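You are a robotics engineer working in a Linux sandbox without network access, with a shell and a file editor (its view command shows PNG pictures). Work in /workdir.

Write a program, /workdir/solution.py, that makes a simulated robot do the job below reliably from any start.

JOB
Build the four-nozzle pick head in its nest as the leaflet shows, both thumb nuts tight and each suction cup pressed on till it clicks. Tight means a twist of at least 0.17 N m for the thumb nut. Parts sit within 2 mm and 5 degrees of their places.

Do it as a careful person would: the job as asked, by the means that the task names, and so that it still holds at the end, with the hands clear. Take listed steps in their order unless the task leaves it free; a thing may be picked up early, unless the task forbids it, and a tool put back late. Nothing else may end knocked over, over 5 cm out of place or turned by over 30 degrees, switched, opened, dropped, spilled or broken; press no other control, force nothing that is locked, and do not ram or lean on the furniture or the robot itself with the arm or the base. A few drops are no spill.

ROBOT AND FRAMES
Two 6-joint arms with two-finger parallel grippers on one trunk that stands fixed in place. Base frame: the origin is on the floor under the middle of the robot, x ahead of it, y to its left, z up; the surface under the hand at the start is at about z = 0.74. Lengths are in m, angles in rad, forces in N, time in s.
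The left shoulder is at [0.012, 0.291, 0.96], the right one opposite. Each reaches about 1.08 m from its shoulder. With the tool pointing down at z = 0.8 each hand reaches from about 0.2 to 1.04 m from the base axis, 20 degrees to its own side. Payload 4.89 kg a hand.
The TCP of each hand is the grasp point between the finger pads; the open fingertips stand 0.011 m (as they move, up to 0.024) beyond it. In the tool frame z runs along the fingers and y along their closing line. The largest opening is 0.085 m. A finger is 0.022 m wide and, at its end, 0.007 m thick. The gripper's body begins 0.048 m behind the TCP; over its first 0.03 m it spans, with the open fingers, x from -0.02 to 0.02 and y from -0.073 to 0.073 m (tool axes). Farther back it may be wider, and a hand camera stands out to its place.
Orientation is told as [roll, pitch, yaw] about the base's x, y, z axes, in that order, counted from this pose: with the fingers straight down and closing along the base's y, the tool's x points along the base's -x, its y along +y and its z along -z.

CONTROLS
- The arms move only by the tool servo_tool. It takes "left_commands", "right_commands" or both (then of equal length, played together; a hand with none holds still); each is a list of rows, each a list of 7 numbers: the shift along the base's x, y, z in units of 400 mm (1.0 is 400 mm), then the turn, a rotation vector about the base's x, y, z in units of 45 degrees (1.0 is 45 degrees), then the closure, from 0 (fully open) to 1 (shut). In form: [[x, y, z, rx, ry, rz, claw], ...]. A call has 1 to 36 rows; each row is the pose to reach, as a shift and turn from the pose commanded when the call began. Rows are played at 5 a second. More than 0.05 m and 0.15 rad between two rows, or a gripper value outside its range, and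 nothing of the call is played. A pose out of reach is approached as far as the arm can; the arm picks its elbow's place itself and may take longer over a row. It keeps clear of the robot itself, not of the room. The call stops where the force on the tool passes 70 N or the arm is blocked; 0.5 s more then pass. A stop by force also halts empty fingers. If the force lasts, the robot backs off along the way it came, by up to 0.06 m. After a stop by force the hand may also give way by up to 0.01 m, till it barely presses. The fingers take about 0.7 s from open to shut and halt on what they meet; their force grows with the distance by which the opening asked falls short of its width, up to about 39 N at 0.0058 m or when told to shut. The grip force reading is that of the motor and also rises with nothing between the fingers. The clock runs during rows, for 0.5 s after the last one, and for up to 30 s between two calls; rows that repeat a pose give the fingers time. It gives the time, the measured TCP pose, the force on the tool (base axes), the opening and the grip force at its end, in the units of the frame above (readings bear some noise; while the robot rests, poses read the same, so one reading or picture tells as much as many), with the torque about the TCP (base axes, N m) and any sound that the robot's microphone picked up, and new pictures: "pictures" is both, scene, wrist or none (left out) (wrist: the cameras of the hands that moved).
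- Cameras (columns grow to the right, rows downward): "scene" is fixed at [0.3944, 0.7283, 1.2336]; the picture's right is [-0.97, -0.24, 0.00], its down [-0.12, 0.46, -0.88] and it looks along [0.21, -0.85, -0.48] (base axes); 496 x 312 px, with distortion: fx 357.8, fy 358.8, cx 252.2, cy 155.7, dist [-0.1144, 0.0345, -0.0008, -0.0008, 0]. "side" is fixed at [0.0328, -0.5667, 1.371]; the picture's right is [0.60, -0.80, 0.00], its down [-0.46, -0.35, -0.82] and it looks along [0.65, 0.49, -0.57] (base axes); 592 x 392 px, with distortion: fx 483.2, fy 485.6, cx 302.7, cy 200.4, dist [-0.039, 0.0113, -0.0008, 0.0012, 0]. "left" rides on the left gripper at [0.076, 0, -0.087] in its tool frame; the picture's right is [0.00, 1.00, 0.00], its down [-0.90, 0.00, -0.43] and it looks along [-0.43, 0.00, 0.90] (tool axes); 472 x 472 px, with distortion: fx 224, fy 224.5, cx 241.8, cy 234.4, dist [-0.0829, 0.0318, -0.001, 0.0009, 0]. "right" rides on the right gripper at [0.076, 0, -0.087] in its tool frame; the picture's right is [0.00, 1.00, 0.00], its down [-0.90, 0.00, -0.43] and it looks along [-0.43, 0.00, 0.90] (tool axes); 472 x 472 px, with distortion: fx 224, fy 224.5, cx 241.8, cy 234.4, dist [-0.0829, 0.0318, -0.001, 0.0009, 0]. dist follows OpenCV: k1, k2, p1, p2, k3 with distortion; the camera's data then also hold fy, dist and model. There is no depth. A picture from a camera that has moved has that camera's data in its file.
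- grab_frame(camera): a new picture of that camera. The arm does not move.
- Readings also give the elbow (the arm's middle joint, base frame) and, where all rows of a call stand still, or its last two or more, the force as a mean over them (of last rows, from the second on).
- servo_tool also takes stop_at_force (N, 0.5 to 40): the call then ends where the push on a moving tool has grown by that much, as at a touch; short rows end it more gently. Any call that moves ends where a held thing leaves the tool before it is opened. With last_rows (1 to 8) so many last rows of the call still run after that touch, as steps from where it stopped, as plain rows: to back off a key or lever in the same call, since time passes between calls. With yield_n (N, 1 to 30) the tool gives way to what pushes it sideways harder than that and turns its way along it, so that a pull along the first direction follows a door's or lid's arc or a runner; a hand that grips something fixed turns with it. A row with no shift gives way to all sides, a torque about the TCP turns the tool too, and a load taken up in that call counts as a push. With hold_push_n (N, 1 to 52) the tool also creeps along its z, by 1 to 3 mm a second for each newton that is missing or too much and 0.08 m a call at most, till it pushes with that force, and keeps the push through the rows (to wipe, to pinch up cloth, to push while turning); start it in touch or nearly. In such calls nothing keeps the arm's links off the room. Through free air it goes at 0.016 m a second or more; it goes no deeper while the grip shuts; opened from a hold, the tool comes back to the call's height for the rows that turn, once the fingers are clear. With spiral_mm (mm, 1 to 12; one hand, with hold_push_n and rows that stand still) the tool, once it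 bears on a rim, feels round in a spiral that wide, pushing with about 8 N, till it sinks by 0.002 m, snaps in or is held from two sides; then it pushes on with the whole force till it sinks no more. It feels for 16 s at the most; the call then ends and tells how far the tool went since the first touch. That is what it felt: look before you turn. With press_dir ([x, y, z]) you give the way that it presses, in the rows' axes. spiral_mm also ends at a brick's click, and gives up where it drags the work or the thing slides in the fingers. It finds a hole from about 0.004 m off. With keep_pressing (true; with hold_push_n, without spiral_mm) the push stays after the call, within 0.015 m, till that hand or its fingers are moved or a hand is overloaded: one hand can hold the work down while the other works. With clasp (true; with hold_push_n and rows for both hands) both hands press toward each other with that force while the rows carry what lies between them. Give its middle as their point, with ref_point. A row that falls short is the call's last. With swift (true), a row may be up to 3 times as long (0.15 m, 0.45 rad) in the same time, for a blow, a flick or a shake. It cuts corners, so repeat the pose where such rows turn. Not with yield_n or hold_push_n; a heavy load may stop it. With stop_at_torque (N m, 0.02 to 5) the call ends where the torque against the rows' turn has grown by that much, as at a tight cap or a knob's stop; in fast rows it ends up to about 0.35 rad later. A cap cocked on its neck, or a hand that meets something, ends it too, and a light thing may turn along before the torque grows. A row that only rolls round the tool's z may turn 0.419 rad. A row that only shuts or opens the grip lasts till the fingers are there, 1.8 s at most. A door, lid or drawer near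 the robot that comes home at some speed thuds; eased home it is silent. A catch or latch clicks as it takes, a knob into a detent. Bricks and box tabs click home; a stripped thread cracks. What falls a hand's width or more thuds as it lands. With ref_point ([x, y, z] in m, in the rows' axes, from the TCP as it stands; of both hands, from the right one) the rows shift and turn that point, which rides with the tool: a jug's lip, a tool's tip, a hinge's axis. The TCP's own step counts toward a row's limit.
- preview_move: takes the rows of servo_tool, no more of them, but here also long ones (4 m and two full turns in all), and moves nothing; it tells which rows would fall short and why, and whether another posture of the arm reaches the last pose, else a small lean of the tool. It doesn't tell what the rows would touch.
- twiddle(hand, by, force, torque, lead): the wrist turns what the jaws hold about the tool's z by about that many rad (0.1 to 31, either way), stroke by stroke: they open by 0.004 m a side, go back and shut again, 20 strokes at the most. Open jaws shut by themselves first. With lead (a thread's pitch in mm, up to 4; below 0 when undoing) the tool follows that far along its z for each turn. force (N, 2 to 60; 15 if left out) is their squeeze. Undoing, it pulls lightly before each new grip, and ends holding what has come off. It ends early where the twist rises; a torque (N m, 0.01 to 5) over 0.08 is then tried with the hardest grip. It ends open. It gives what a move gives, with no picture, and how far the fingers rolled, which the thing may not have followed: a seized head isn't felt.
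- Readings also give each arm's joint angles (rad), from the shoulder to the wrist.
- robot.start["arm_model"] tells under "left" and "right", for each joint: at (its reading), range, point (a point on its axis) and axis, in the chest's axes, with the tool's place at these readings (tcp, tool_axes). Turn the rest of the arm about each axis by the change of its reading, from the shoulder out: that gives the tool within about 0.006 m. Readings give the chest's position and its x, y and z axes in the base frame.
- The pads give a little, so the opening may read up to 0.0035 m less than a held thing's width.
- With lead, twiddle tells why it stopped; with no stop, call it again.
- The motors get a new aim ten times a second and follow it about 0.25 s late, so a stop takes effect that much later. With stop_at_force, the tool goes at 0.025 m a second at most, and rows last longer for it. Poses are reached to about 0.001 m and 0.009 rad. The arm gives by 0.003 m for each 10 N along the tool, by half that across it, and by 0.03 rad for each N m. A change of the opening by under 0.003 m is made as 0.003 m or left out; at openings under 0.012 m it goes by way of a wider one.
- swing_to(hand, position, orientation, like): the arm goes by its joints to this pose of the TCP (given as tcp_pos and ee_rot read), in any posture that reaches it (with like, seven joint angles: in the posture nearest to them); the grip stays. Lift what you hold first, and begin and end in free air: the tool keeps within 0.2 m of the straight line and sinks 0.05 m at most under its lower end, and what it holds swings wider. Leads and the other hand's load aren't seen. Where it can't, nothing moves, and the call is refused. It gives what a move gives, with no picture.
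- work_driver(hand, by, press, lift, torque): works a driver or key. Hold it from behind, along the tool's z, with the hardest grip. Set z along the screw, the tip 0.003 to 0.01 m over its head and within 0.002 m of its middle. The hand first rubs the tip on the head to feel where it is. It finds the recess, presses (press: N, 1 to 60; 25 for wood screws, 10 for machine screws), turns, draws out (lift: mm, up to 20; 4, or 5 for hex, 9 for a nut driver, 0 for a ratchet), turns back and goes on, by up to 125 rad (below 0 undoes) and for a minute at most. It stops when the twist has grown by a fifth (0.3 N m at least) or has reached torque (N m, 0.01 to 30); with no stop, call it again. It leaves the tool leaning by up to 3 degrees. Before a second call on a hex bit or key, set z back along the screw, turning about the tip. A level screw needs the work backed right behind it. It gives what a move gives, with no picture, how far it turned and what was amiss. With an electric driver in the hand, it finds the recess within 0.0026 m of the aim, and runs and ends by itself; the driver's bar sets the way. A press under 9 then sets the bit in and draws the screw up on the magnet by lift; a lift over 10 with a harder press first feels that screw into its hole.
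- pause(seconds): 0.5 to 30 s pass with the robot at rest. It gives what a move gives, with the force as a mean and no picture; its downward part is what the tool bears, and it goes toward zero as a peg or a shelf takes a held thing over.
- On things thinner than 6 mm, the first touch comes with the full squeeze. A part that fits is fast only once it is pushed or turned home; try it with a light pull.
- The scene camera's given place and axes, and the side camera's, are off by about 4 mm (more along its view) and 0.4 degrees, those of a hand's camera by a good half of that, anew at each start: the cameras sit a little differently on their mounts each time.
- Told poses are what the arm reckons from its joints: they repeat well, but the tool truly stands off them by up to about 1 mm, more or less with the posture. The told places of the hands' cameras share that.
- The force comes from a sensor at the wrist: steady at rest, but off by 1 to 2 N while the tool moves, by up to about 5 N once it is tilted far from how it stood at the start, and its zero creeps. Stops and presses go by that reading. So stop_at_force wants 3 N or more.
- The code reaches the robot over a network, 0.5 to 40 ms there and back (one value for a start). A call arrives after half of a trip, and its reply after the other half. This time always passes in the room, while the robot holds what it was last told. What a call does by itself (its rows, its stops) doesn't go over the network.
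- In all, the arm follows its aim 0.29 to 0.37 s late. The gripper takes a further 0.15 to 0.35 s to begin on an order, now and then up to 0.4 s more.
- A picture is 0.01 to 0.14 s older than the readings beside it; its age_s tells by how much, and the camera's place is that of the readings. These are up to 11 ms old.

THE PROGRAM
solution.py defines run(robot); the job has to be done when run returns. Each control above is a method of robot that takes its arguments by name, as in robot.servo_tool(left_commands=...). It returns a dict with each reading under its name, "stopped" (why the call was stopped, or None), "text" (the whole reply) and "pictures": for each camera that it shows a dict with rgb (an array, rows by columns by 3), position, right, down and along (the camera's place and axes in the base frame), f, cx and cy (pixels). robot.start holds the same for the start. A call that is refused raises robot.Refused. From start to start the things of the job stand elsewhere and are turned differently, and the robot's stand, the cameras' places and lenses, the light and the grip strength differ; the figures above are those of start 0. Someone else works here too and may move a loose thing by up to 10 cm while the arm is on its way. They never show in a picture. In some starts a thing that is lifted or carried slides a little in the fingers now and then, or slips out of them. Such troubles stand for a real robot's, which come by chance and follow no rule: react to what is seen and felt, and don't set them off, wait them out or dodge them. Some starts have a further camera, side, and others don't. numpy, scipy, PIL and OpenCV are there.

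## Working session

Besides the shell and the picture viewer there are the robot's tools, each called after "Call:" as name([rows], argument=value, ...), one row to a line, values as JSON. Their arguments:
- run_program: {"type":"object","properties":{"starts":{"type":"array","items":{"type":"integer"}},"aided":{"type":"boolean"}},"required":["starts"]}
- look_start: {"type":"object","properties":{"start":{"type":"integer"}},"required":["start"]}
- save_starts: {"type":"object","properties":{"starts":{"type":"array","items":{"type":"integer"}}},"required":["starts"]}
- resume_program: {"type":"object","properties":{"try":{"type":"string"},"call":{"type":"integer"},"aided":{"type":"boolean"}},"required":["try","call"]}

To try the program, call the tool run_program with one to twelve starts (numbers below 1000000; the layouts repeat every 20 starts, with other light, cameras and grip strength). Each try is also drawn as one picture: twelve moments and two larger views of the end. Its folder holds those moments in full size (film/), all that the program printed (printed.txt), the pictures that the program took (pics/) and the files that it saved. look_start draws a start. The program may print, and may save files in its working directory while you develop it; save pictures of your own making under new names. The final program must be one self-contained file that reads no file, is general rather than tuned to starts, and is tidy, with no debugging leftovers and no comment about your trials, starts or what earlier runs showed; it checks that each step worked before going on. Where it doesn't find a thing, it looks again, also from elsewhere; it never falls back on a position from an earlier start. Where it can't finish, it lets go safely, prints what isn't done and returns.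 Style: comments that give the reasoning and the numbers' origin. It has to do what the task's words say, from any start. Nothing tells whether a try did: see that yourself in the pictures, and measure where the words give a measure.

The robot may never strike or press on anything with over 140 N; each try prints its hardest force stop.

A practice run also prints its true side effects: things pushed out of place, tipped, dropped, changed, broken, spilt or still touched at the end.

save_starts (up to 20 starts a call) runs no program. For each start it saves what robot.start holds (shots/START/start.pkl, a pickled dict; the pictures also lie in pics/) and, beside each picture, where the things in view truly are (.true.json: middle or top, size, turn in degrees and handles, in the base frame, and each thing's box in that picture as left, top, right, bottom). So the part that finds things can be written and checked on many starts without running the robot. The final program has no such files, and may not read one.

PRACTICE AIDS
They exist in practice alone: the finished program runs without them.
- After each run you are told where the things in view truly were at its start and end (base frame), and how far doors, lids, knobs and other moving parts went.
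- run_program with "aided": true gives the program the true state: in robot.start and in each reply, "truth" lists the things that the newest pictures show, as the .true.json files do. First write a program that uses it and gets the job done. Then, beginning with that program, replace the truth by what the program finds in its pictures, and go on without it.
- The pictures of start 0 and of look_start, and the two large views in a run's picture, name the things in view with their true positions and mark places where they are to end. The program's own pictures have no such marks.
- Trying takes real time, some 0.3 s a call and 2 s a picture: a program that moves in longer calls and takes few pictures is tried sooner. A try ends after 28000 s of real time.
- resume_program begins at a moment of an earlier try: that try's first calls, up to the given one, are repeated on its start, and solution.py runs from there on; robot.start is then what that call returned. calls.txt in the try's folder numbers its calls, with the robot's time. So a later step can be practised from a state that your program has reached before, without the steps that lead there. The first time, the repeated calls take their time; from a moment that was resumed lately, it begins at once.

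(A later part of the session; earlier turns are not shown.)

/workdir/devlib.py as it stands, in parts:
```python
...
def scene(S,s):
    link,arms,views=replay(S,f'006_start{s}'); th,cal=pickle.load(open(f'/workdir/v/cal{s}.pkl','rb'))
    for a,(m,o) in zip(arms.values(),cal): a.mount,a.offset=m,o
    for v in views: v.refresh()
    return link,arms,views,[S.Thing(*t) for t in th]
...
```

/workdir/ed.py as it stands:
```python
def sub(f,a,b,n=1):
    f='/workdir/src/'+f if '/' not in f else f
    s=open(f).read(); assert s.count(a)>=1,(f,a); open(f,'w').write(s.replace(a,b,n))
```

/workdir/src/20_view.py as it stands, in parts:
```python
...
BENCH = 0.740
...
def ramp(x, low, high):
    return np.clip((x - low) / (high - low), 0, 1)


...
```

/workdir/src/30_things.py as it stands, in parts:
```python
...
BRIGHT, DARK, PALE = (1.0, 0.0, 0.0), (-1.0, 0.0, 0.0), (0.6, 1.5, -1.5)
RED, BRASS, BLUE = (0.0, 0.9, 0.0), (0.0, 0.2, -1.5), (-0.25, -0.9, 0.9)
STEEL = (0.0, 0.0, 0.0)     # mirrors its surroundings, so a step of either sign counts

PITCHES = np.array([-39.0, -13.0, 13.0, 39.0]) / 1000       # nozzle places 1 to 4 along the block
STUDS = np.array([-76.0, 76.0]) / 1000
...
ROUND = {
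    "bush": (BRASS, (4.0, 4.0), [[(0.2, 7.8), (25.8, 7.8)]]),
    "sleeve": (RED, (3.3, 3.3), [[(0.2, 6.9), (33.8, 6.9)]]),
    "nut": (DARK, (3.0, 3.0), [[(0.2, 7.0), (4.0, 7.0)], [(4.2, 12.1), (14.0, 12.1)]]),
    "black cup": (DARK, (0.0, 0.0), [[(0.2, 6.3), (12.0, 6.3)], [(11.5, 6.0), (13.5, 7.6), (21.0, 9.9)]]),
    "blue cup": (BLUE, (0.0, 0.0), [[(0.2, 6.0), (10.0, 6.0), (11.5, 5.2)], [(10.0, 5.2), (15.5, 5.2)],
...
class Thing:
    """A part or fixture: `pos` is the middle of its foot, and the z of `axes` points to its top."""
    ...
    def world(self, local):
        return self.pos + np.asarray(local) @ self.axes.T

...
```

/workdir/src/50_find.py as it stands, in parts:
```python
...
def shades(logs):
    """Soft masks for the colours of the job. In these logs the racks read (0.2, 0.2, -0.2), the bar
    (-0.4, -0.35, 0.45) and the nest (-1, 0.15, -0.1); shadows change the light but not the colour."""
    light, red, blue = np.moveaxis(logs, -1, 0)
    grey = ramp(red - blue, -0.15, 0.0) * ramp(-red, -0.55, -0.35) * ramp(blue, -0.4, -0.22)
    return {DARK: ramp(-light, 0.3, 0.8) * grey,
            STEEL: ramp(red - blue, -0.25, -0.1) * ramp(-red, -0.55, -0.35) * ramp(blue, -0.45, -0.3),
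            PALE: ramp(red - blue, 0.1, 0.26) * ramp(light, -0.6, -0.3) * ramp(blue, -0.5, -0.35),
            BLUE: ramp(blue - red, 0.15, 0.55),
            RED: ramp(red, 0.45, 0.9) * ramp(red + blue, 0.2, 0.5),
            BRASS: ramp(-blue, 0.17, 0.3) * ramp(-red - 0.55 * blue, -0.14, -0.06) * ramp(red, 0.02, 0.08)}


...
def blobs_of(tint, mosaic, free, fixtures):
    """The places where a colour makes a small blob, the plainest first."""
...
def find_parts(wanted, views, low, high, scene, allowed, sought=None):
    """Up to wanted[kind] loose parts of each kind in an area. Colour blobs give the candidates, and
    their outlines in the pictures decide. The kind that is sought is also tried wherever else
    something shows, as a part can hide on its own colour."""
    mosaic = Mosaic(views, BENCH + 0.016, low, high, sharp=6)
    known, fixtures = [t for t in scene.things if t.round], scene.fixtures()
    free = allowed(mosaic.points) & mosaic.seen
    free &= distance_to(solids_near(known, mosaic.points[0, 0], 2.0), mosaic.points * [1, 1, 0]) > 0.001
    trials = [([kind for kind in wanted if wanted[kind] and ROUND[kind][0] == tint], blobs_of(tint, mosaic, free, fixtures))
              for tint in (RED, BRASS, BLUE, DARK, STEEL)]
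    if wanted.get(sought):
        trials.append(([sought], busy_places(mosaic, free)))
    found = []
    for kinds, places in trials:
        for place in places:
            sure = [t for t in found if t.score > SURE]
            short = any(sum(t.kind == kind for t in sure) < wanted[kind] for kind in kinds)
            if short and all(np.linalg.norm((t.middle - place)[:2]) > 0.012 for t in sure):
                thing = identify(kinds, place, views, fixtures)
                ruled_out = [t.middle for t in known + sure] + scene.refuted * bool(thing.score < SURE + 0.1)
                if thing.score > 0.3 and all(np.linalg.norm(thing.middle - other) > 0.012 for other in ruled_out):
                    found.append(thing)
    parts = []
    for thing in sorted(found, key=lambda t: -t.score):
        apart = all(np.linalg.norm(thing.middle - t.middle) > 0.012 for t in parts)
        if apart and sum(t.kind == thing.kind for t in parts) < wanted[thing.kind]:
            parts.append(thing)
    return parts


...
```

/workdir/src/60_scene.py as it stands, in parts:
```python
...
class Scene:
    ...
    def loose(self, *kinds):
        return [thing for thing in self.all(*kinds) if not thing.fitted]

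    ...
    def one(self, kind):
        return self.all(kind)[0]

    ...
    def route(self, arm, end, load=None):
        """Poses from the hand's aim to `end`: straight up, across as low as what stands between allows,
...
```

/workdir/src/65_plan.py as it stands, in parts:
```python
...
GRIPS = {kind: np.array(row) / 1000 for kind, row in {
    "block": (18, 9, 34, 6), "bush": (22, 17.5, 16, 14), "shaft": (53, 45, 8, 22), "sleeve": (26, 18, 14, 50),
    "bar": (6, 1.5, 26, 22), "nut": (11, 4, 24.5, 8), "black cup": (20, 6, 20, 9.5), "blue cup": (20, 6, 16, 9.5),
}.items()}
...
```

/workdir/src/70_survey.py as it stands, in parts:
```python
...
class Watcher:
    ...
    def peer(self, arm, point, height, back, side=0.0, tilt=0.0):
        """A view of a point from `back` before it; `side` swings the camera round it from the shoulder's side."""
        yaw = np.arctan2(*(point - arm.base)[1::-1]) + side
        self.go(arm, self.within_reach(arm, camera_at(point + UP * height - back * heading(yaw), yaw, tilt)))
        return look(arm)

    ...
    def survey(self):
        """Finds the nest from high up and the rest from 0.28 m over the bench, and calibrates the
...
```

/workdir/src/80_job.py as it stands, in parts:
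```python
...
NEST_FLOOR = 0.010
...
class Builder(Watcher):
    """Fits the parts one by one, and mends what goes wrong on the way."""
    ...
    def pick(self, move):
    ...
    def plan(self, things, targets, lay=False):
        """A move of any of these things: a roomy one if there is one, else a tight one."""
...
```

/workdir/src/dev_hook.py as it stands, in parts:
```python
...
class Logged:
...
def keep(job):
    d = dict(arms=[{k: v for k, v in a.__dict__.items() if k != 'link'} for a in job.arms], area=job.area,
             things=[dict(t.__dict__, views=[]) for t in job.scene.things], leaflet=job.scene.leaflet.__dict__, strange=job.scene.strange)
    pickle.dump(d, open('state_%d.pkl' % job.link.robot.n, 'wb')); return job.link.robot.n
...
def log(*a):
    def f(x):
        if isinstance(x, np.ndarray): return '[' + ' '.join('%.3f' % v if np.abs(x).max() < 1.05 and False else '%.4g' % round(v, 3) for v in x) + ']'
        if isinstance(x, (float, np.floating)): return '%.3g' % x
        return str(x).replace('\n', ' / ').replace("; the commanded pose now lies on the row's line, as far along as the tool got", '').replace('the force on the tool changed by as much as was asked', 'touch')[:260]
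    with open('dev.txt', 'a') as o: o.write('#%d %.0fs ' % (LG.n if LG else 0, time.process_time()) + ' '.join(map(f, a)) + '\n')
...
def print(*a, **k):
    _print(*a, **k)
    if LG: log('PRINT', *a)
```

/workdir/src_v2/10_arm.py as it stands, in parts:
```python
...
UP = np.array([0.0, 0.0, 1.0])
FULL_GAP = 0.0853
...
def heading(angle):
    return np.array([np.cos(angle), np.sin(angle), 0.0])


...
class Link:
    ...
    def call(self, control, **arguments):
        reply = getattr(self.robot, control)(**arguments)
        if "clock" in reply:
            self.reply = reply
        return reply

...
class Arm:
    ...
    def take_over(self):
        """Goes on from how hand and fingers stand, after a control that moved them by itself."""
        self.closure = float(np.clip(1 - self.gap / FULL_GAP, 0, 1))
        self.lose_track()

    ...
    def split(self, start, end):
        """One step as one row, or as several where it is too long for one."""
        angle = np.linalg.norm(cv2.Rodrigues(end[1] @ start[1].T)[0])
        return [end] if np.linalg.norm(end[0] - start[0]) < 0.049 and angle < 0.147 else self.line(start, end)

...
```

```bash
cd /workdir && python3 - <<'EOF'
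from ed import sub
sub('30_things.py','''STEEL = (0.0, 0.0, 0.0) ''','''RUBBER = (-0.45, 1.8, -1.8)     # dark, and a little warmer than the nest's black
STEEL = (0.0, 0.0, 0.0)     ''')
sub('30_things.py','"black cup": (DARK,','"black cup": (RUBBER,')
sub('50_find.py','''    return {DARK: ramp(-light, 0.3, 0.8) * grey,
''','''    dark = ramp(-light, 0.3, 0.8) * ramp(red - blue, -0.15, 0.0) * ramp(-red, -0.55, -0.35) * ramp(blue, -0.4, -0.22)
    return {DARK: dark, RUBBER: dark,
''')
sub('50_find.py','''    grey = ramp(red - blue, -0.15, 0.0) * ramp(-red, -0.55, -0.35) * ramp(blue, -0.4, -0.22)
''','')
sub('50_find.py','''    trials = [([kind for kind in wanted if wanted[kind] and ROUND[kind][0] == tint], blobs_of(tint, mosaic, free, fixtures))
              for tint in (RED, BRASS, BLUE, DARK, STEEL)]
''','''    trials = [([kind for kind in kinds if wanted[kind]], blobs_of(ROUND[kinds[0]][0], mosaic, free, fixtures))
              for kinds in (["sleeve"], ["bush"], ["blue cup"], ["nut", "black cup"])]
''')
EOF
cat > exp8.py <<'EOF'
def run(robot):
    job = Builder(Logged(robot)); start = int(re.findall(r'start(\d+)', os.getcwd())[0]); rng = np.random.default_rng(start)
    job.survey(); sc = job.scene; nest = sc.one('nest')
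    log('survey', *['%s %.2f' % (t.kind[:3], t.score) for t in job.scene.things])
    todo = [('shaft', PITCHES[i], .014) for i in range(4)] + [('nut', STUDS[0], .066), ('blue cup', 0.013, .07), ('bar', 0, .058), ('block', 0, 0)]
    for kind, x, z in todo:
        try:
            keep(job)
            goal = Thing(kind, nest.world([x, 0, NEST_FLOOR + z]), nest.axes); goal.fitted = True
            parts = [t for t in sc.loose(kind) if t.upright]; rng.shuffle(parts)
            move = job.plan(parts, [goal])
            if not move: continue
            job.pick(move); arm = move.arm
            poses = sc.route(arm, (move.release[0] + UP * (GRIPS[kind][3] + 0.012), move.axes), move.load)
            poses = [pose for a, b in zip([arm.aim] + poses, poses) for pose in arm.split(a, b)]
            k = min(rng.integers(3, 10), len(poses) - 1); poses = poses[:k + 3]
            rows = arm.rows(poses)
            for r in rows[arm.side + '_commands'][k:]: r[6] = float(1 - (move.width + 0.012) / FULL_GAP)
            job.link.call('servo_tool', **rows); arm.take_over()
            place = np.append(poses[k][0][:2], BENCH); n = job.link.robot.n
            views = [job.peer(arm, place + 0.07 * heading(angle), 0.25, 0.03) for angle in np.pi * np.array([0.25, 0.75, 1.25, 1.75])]
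            log('DROP', kind, k, place, n, job.link.robot.n)
        except Setback as e: log('setback', e)
    print('done')
EOF
./build.sh exp8.py
```

```text
(no output)
```

Call:
run_program(starts=[41,44,47,52,56,57,58,65], aided=true)

```text
start 41: the program ran to its end; ended at 222 s after 161 calls; force stops 0; side effects: none; picture: runs/015_start41/film.png
truly, at the start (base frame, m): manifold block middle [0.722, 0.112, 0.777], turned 68.0 degrees; guide bush middle [0.537, 0.278, 0.753], turned -136.0 degrees; nozzle shaft middle [0.631, 0.335, 0.777], turned -90.0 degrees; guide bush middle [0.651, 0.089, 0.748], turned -93.0 degrees; nozzle shaft middle [0.631, 0.293, 0.777], turned -90.0 degrees; guide bush middle [0.437, 0.116, 0.753], turned 54.0 degrees; nozzle shaft middle [0.631, 0.251, 0.777], turned -90.0 degrees; guide bush middle [0.612, -0.172, 0.758], turned 131.0 degrees; nozzle shaft middle [0.631, 0.209, 0.777], turned -90.0 degrees; spacer sleeve middle [0.537, 0.13, 0.757], turned -152.0 degrees; spacer sleeve middle [0.378, -0.116, 0.757], turned 22.0 degrees; keeper bar middle [0.511, 0.268, 0.744], turned 79.0 degrees; suction cup middle [0.608, 0.048, 0.761], turned -169.0 degrees; suction cup middle [0.532, -0.055, 0.751], turned 46.0 degrees; suction cup middle [0.425, 0.015, 0.751], turned -61.0 degrees; suction cup middle [0.661, -0.153, 0.747], turned -76.0 degrees
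truly, at the end (base frame, m): manifold block middle [0.524, 0.033, 0.765], turned 95.0 degrees; guide bush middle [0.537, 0.278, 0.753], turned -136.0 degrees; nozzle shaft middle [0.647, 0.178, 0.749], turned 91.0 degrees; guide bush middle [0.651, 0.089, 0.748], turned -93.0 degrees; nozzle shaft middle [0.609, 0.088, 0.758], turned 169.0 degrees; guide bush middle [0.437, 0.116, 0.753], turned 54.0 degrees; nozzle shaft middle [0.615, 0.155, 0.756], turned -6.0 degrees; guide bush middle [0.612, -0.172, 0.758], turned 131.0 degrees; nozzle shaft middle [0.451, 0.051, 0.748], turned 169.0 degrees; spacer sleeve middle [0.514, 0.132, 0.757], turned -120.0 degrees; spacer sleeve middle [0.378, -0.116, 0.757], turned 22.0 degrees; keeper bar middle [0.551, 0.098, 0.744], turned 85.0 degrees; suction cup middle [0.595, 0.047, 0.761], turned -146.0 degrees; suction cup middle [0.489, 0.003, 0.751], turned 62.0 degrees; suction cup middle [0.425, 0.015, 0.751], turned -61.0 degrees; suction cup middle [0.661, -0.153, 0.747], turned -76.0 degrees
done

start 44: the program ran to its end; ended at 230 s after 164 calls; force stops 0; side effects: none; picture: runs/015_start44/film.png
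truly, at the start (base frame, m): manifold block middle [0.724, 0.021, 0.777], turned 112.0 degrees; guide bush middle [0.707, 0.206, 0.753], turned -179.0 degrees; nozzle shaft middle [0.631, 0.285, 0.777], turned -90.0 degrees; guide bush middle [0.6, 0.024, 0.763], turned -86.0 degrees; nozzle shaft middle [0.631, 0.243, 0.777], turned -90.0 degrees; guide bush middle [0.447, 0.065, 0.748], turned 11.0 degrees; nozzle shaft middle [0.631, 0.201, 0.777], turned -90.0 degrees; guide bush middle [0.674, 0.27, 0.753], turned -171.0 degrees; nozzle shaft middle [0.631, 0.159, 0.777], turned -90.0 degrees; spacer sleeve middle [0.717, -0.359, 0.757], turned 98.0 degrees; spacer sleeve middle [0.745, -0.108, 0.757], turned 83.0 degrees; keeper bar middle [0.423, 0.166, 0.744], turned 101.0 degrees; suction cup middle [0.457, -0.08, 0.751], turned -129.0 degrees; suction cup middle [0.674, -0.167, 0.747], turned -89.0 degrees; suction cup middle [0.398, -0.099, 0.751], turned 110.0 degrees; suction cup middle [0.682, -0.236, 0.751], turned -50.0 degrees
truly, at the end (base frame, m): manifold block middle [0.689, -0.018, 0.757], turned 85.0 degrees; guide bush middle [0.707, 0.206, 0.753], turned -179.0 degrees; nozzle shaft middle [0.647, 0.044, 0.748], turned 174.0 degrees; guide bush middle [0.596, 0.016, 0.763], turned -73.0 degrees; nozzle shaft middle [0.613, 0.064, 0.758], turned 158.0 degrees; guide bush middle [0.447, 0.065, 0.748], turned 11.0 degrees; nozzle shaft middle [0.626, 0.109, 0.761], turned 3.0 degrees; guide bush middle [0.674, 0.27, 0.753], turned -171.0 degrees; nozzle shaft middle [0.599, -0.044, 0.757], turned 161.0 degrees; spacer sleeve middle [0.717, -0.359, 0.757], turned 98.0 degrees; spacer sleeve middle [0.745, -0.108, 0.757], turned 83.0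 degrees; keeper bar middle [0.429, 0.161, 0.752], turned 100.0 degrees; suction cup middle [0.457, -0.08, 0.751], turned -129.0 degrees; suction cup middle [0.674, -0.167, 0.747], turned -89.0 degrees; suction cup middle [0.398, -0.099, 0.751], turned 110.0 degrees; suction cup middle [0.629, -0.133, 0.747], turned 89.0 degrees
done

start 47: the program ran to its end; ended at 239 s after 164 calls; force stops 0; side effects: none; picture: runs/015_start47/film.png
truly, at the start (base frame, m): manifold block middle [0.69, 0.052, 0.777], turned -114.0 degrees; guide bush middle [0.474, 0.166, 0.761], turned 10.0 degrees; nozzle shaft middle [0.635, 0.308, 0.777], turned -93.0 degrees; guide bush middle [0.669, 0.364, 0.753], turned 22.0 degrees; nozzle shaft middle [0.633, 0.266, 0.777], turned -93.0 degrees; guide bush middle [0.582, 0.399, 0.753], turned -99.0 degrees; nozzle shaft middle [0.631, 0.224, 0.777], turned -93.0 degrees; guide bush middle [0.49, -0.023, 0.753], turned 174.0 degrees; nozzle shaft middle [0.628, 0.182, 0.777], turned -93.0 degrees; spacer sleeve middle [0.761, -0.091, 0.757], turned -20.0 degrees; spacer sleeve middle [0.413, -0.106, 0.757], turned -80.0 degrees; keeper bar middle [0.394, 0.155, 0.744], turned 16.0 degrees; suction cup middle [0.698, -0.11, 0.751], turned 115.0 degrees; suction cup middle [0.494, -0.277, 0.751], turned 89.0 degrees; suction cup middle [0.784, -0.165, 0.751], turned 32.0 degrees; suction cup middle [0.419, -0.196, 0.751], turned -8.0 degrees
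truly, at the end (base frame, m): manifold block middle [0.685, 0.052, 0.777], turned -112.0 degrees; guide bush middle [0.554, 0.128, 0.748], turned -12.0 degrees; nozzle shaft middle [0.732, 0.166, 0.748], turned 89.0 degrees; guide bush middle [0.669, 0.364, 0.753], turned 22.0 degrees; nozzle shaft middle [0.63, 0.149, 0.761], turned 176.0 degrees; guide bush middle [0.582, 0.399, 0.753], turned -99.0 degrees; nozzle shaft middle [0.672, 0.214, 0.755], turned -58.0 degrees; guide bush middle [0.49, -0.023, 0.753], turned 174.0 degrees; nozzle shaft middle [0.6, -0.005, 0.758], turned 170.0 degrees; spacer sleeve middle [0.761, -0.091, 0.757], turned -20.0 degrees; spacer sleeve middle [0.413, -0.106, 0.757], turned -80.0 degrees; keeper bar middle [0.484, 0.105, 0.744], turned 48.0 degrees; suction cup middle [0.698, -0.11, 0.751], turned 115.0 degrees; suction cup middle [0.525, -0.166, 0.747], turned 114.0 degrees; suction cup middle [0.784, -0.165, 0.751], turned 32.0 degrees; suction cup middle [0.419, -0.196, 0.751], turned -8.0 degrees
done

start 52: the program ran to its end; ended at 224 s after 164 calls; force stops 0; side effects: none; picture: runs/015_start52/film.png
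truly, at the start (base frame, m): manifold block middle [0.863, -0.031, 0.777], turned -80.0 degrees; guide bush middle [0.786, 0.329, 0.753], turned -72.0 degrees; nozzle shaft middle [0.65, 0.295, 0.777], turned -75.0 degrees; guide bush middle [0.67, -0.089, 0.753], turned -137.0 degrees; nozzle shaft middle [0.662, 0.254, 0.777], turned -75.0 degrees; guide bush middle [0.758, 0.114, 0.753], turned -159.0 degrees; nozzle shaft middle [0.673, 0.214, 0.777], turned -75.0 degrees; guide bush middle [0.75, 0.027, 0.763], turned -178.0 degrees; nozzle shaft middle [0.684, 0.173, 0.777], turned -75.0 degrees; spacer sleeve middle [0.799, 0.025, 0.757], turned 50.0 degrees; spacer sleeve middle [0.841, 0.089, 0.757], turned -55.0 degrees; keeper bar middle [0.553, 0.019, 0.744], turned 161.0 degrees; suction cup middle [0.85, -0.39, 0.751], turned -9.0 degrees; suction cup middle [0.754, -0.385, 0.751], turned -172.0 degrees; suction cup middle [0.685, -0.017, 0.751], turned 7.0 degrees; suction cup middle [0.867, -0.234, 0.751], turned 36.0 degrees
truly, at the end (base frame, m): manifold block middle [0.837, -0.026, 0.777], turned -83.0 degrees; guide bush middle [0.786, 0.329, 0.753], turned -72.0 degrees; nozzle shaft middle [0.71, 0.08, 0.754], turned 44.0 degrees; guide bush middle [0.67, -0.089, 0.753], turned -137.0 degrees; nozzle shaft middle [0.731, 0.154, 0.748], turned 166.0 degrees; guide bush middle [0.759, 0.114, 0.753], turned -158.0 degrees; nozzle shaft middle [0.611, 0.041, 0.748], turned -141.0 degrees; guide bush middle [0.751, 0.027, 0.763], turned -176.0 degrees; nozzle shaft middle [0.692, -0.014, 0.747], turned 55.0 degrees; spacer sleeve middle [0.799, 0.025, 0.757], turned 50.0 degrees; spacer sleeve middle [0.841, 0.089, 0.757], turned -55.0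 degrees; keeper bar middle [0.582, 0.016, 0.744], turned 151.0 degrees; suction cup middle [0.85, -0.39, 0.751], turned -9.0 degrees; suction cup middle [0.754, -0.283, 0.76], turned -160.0 degrees; suction cup middle [0.682, -0.024, 0.751], turned 24.0 degrees; suction cup middle [0.867, -0.234, 0.751], turned 36.0 degrees
done

start 56: the program ran to its end; ended at 229 s after 164 calls; force stops 0; side effects: none; picture: runs/015_start56/film.png
truly, at the start (base frame, m): manifold block middle [0.849, -0.074, 0.777], turned -86.0 degrees; guide bush middle [0.811, 0.249, 0.753], turned 137.0 degrees; nozzle shaft middle [0.781, 0.185, 0.777], turned -90.0 degrees; guide bush middle [0.746, -0.001, 0.763], turned -169.0 degrees; nozzle shaft middle [0.781, 0.143, 0.777], turned -90.0 degrees; guide bush middle [0.689, 0.174, 0.753], turned 12.0 degrees; nozzle shaft middle [0.781, 0.101, 0.777], turned -90.0 degrees; guide bush middle [0.823, 0.209, 0.753], turned 77.0 degrees; nozzle shaft middle [0.781, 0.059, 0.777], turned -90.0 degrees; spacer sleeve middle [0.854, -0.405, 0.757], turned -133.0 degrees; spacer sleeve middle [0.84, -0.496, 0.757], turned -5.0 degrees; keeper bar middle [0.599, -0.094, 0.744], turned 169.0 degrees; suction cup middle [0.625, -0.181, 0.751], turned -77.0 degrees; suction cup middle [0.581, -0.338, 0.751], turned 10.0 degrees; suction cup middle [0.916, -0.428, 0.751], turned -147.0 degrees; suction cup middle [0.829, -0.455, 0.751], turned 30.0 degrees
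truly, at the end (base frame, m): manifold block middle [0.747, -0.123, 0.794], turned -99.0 degrees; guide bush middle [0.811, 0.249, 0.753], turned 137.0 degrees; nozzle shaft middle [0.781, 0.185, 0.777], turned -91.0 degrees; guide bush middle [0.746, -0.001, 0.763], turned -169.0 degrees; nozzle shaft middle [0.744, -0.062, 0.757], turned 177.0 degrees; guide bush middle [0.689, 0.174, 0.753], turned 12.0 degrees; nozzle shaft middle [0.781, 0.101, 0.777], turned -87.0 degrees; guide bush middle [0.823, 0.209, 0.753], turned 77.0 degrees; nozzle shaft middle [0.766, -0.16, 0.757], turned 4.0 degrees; spacer sleeve middle [0.854, -0.405, 0.757], turned -133.0 degrees; spacer sleeve middle [0.84, -0.496, 0.757], turned -5.0 degrees; keeper bar middle [0.648, -0.104, 0.744], turned 124.0 degrees; suction cup middle [0.625, -0.181, 0.751], turned -77.0 degrees; suction cup middle [0.581, -0.338, 0.751], turned 10.0 degrees; suction cup middle [0.916, -0.428, 0.751], turned -147.0 degrees; suction cup middle [0.8, -0.288, 0.757], turned 0.0 degrees
done

start 57: the program ran to its end; ended at 205 s after 151 calls; force stops 0; side effects: ph shaft0 is still touched; picture: runs/015_start57/film.png
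truly, at the start (base frame, m): manifold block middle [0.832, 0.136, 0.777], turned -78.0 degrees; guide bush middle [0.57, 0.24, 0.753], turned 30.0 degrees; nozzle shaft middle [0.741, 0.311, 0.777], turned -86.0 degrees; guide bush middle [0.644, 0.031, 0.753], turned 35.0 degrees; nozzle shaft middle [0.743, 0.27, 0.777], turned -86.0 degrees; guide bush middle [0.688, 0.374, 0.753], turned 146.0 degrees; nozzle shaft middle [0.746, 0.228, 0.777], turned -86.0 degrees; guide bush middle [0.555, 0.068, 0.753], turned 58.0 degrees; nozzle shaft middle [0.749, 0.186, 0.777], turned -86.0 degrees; spacer sleeve middle [0.817, -0.172, 0.757], turned -64.0 degrees; spacer sleeve middle [0.648, -0.011, 0.757], turned 90.0 degrees; keeper bar middle [0.585, 0.352, 0.744], turned -70.0 degrees; suction cup middle [0.598, -0.304, 0.751], turned -109.0 degrees; suction cup middle [0.705, 0.018, 0.761], turned 103.0 degrees; suction cup middle [0.876, -0.243, 0.751], turned 8.0 degrees; suction cup middle [0.573, -0.071, 0.751], turned 78.0 degrees
truly, at the end (base frame, m): manifold block middle [0.832, 0.136, 0.777], turned -78.0 degrees; guide bush middle [0.57, 0.24, 0.753], turned 30.0 degrees; nozzle shaft middle [0.81, 0.116, 0.747], turned 18.0 degrees; guide bush middle [0.644, 0.031, 0.753], turned 35.0 degrees; nozzle shaft middle [0.73, 0.153, 0.764], turned 135.0 degrees; guide bush middle [0.688, 0.374, 0.753], turned 146.0 degrees; nozzle shaft middle [0.716, 0.057, 0.757], turned 6.0 degrees; guide bush middle [0.555, 0.068, 0.753], turned 58.0 degrees; nozzle shaft middle [0.687, 0.153, 0.757], turned 102.0 degrees; spacer sleeve middle [0.817, -0.172, 0.757], turned -64.0 degrees; spacer sleeve middle [0.648, -0.011, 0.757], turned 90.0 degrees; keeper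 bar middle [0.603, 0.307, 0.744], turned -73.0 degrees; suction cup middle [0.598, -0.304, 0.751], turned -109.0 degrees; suction cup middle [0.632, -0.015, 0.747], turned -149.0 degrees; suction cup middle [0.876, -0.243, 0.751], turned 8.0 degrees; suction cup middle [0.573, -0.071, 0.751], turned 78.0 degrees
done

start 58: the program ran to its end; ended at 209 s after 152 calls; force stops 0; side effects: none; picture: runs/015_start58/film.png
truly, at the start (base frame, m): manifold block middle [0.764, -0.016, 0.777], turned 87.0 degrees; guide bush middle [0.621, 0.117, 0.753], turned 53.0 degrees; nozzle shaft middle [0.729, 0.289, 0.777], turned -60.0 degrees; guide bush middle [0.531, 0.271, 0.753], turned 158.0 degrees; nozzle shaft middle [0.75, 0.252, 0.777], turned -60.0 degrees; guide bush middle [0.579, -0.032, 0.753], turned -94.0 degrees; nozzle shaft middle [0.771, 0.216, 0.777], turned -60.0 degrees; guide bush middle [0.561, 0.324, 0.753], turned 172.0 degrees; nozzle shaft middle [0.791, 0.18, 0.777], turned -60.0 degrees; spacer sleeve middle [0.76, -0.273, 0.757], turned -83.0 degrees; spacer sleeve middle [0.557, -0.287, 0.767], turned -73.0 degrees; keeper bar middle [0.416, -0.052, 0.744], turned 83.0 degrees; suction cup middle [0.816, -0.064, 0.751], turned -21.0 degrees; suction cup middle [0.518, 0.007, 0.751], turned -133.0 degrees; suction cup middle [0.645, -0.088, 0.761], turned -128.0 degrees; suction cup middle [0.753, -0.172, 0.751], turned -93.0 degrees
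truly, at the end (base frame, m): manifold block middle [0.68, -0.005, 0.792], turned 101.0 degrees; guide bush middle [0.621, 0.117, 0.753], turned 53.0 degrees; nozzle shaft middle [0.594, -0.023, 0.749], turned -142.0 degrees; guide bush middle [0.531, 0.271, 0.753], turned 158.0 degrees; nozzle shaft middle [0.701, 0.047, 0.751], turned 168.0 degrees; guide bush middle [0.578, -0.033, 0.753], turned -94.0 degrees; nozzle shaft middle [0.697, 0.008, 0.747], turned 15.0 degrees; guide bush middle [0.561, 0.324, 0.753], turned 172.0 degrees; nozzle shaft middle [0.719, -0.05, 0.748], turned 43.0 degrees; spacer sleeve middle [0.76, -0.273, 0.757], turned -83.0 degrees; spacer sleeve middle [0.557, -0.287, 0.767], turned -73.0 degrees; keeper bar middle [0.519, -0.039, 0.759], turned 85.0 degrees; suction cup middle [0.816, -0.064, 0.751], turned -21.0 degrees; suction cup middle [0.518, 0.005, 0.751], turned -133.0 degrees; suction cup middle [0.659, -0.089, 0.761], turned -105.0 degrees; suction cup middle [0.732, -0.138, 0.75], turned 161.0 degrees
done

start 65: the program ran to its end; ended at 229 s after 165 calls; force stops 0; side effects: none; picture: runs/015_start65/film.png
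truly, at the start (base frame, m): manifold block middle [0.828, -0.111, 0.777], turned 82.0 degrees; guide bush middle [0.592, -0.035, 0.753], turned 33.0 degrees; nozzle shaft middle [0.684, 0.166, 0.777], turned -119.0 degrees; guide bush middle [0.534, -0.097, 0.753], turned 63.0 degrees; nozzle shaft middle [0.663, 0.13, 0.777], turned -119.0 degrees; guide bush middle [0.703, -0.084, 0.763], turned 135.0 degrees; nozzle shaft middle [0.643, 0.093, 0.777], turned -119.0 degrees; guide bush middle [0.859, 0.089, 0.753], turned 98.0 degrees; nozzle shaft middle [0.622, 0.056, 0.777], turned -119.0 degrees; spacer sleeve middle [0.57, -0.297, 0.757], turned 21.0 degrees; spacer sleeve middle [0.489, -0.286, 0.747], turned -82.0 degrees; keeper bar middle [0.521, -0.287, 0.744], turned -84.0 degrees; suction cup middle [0.577, -0.088, 0.751], turned 137.0 degrees; suction cup middle [0.617, -0.254, 0.751], turned 39.0 degrees; suction cup middle [0.841, 0.038, 0.751], turned -129.0 degrees; suction cup middle [0.705, -0.264, 0.76], turned 123.0 degrees
truly, at the end (base frame, m): manifold block middle [0.799, -0.099, 0.777], turned 83.0 degrees; guide bush middle [0.592, -0.035, 0.753], turned 33.0 degrees; nozzle shaft middle [0.71, -0.06, 0.758], turned -149.0 degrees; guide bush middle [0.534, -0.097, 0.753], turned 63.0 degrees; nozzle shaft middle [0.512, -0.183, 0.748], turned 108.0 degrees; guide bush middle [0.696, -0.091, 0.763], turned 131.0 degrees; nozzle shaft middle [0.771, -0.043, 0.747], turned -159.0 degrees; guide bush middle [0.859, 0.089, 0.753], turned 98.0 degrees; nozzle shaft middle [0.706, -0.081, 0.757], turned -154.0 degrees; spacer sleeve middle [0.57, -0.297, 0.757], turned 21.0 degrees; spacer sleeve middle [0.489, -0.286, 0.747],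 turned -82.0 degrees; keeper bar middle [0.591, -0.185, 0.744], turned -101.0 degrees; suction cup middle [0.577, -0.088, 0.751], turned 137.0 degrees; suction cup middle [0.607, -0.259, 0.747], turned 69.0 degrees; suction cup middle [0.841, 0.038, 0.751], turned -129.0 degrees; suction cup middle [0.732, -0.188, 0.747], turned -111.0 degrees
done
```

```bash
cd /workdir && ls && wc -l src/*.py && cat build.sh && cat main_dev.py
```

```text
__pycache__
build.sh
devlib.py
dump.py
ed.py
exp1.py
exp2.py
exp3.py
exp4.py
exp5.py
exp6.py
exp7.py
exp8.py
expc.py
main_dev.py
meas.py
mont.py
pc.py
pics
pv.py
runs
shots
solution.py
src
src_v1
src_v2
start0
t1.py
t10.py
t11.py
t12.py
t13.py
t14.py
t15.py
t16.py
t17.py
t18.py
t19.py
t2.py
t3.py
t4.py
t5.py
t6.py
t7.py
t8.py
t9.py
tx.py
v
    9 src/00_head.py
  222 src/10_arm.py
  108 src/20_view.py
  193 src/30_things.py
  109 src/40_fit.py
  278 src/50_find.py
  122 src/60_scene.py
  158 src/65_plan.py
  165 src/70_survey.py
  310 src/80_job.py
   42 src/dev_hook.py
 1716 total
#!/bin/bash
# build.sh [exp file]: dev build
cd /workdir; cat src/[0-9]*.py src/dev_hook.py $1 > solution.py; python3 -m py_compile solution.py
def sabotage(job, chances, seed):
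    rng = np.random.default_rng(seed); route = job.scene.route; count = {}
    def go(arm, pose, load=None):
        if load is not None and rng.random() < chances.get(load.kind, 0) and count.get(load.kind, 0) < chances.get('max', 2):
            count[load.kind] = count.get(load.kind, 0) + 1
            job.park(job.arms[arm is job.arms[0]])
            poses = route(arm, pose, load); k = rng.integers(2, len(poses) + 1)
            arm.play(poses[:k]); arm.set_gap(arm.gap + 0.014); arm.stay(3)
            log('SABOTAGE', load.kind, k, len(poses), arm.pos)
            arm.set_gap(0.0)
            if arm.gap > 0.004: log('still held', arm.gap)
            raise Setback('sabotage')
        return Builder.go(job, arm, pose, load)
    job.go = go
def work(job, first=0):
    for k, step in list(enumerate(STEPS))[first:]:
        log('==== STEP', k, step[0], keep(job))
        if not job.fit(*step):
            return STEPS[k:]
    return []
def run(robot):
    job = Builder(Logged(robot)); start = int(re.findall(r'start(\d+)', os.getcwd())[0])
    if 1000 <= start < 2000: sabotage(job, {'block': .7, 'bar': .7, 'shaft': .4, 'nut': .4, 'blue cup': .4, 'black cup': .3, 'bush': .15, 'sleeve': .3, 'max': 2}, start)
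    job.survey()
    log('survey', *['%s %.2f' % (t.kind[:3], t.score) for t in job.scene.things])
    left = work(job)
    job.withdraw()
    print('left', len(left), 'cpu %.0f' % time.process_time(), 'clock', job.link.reply['clock'])
```

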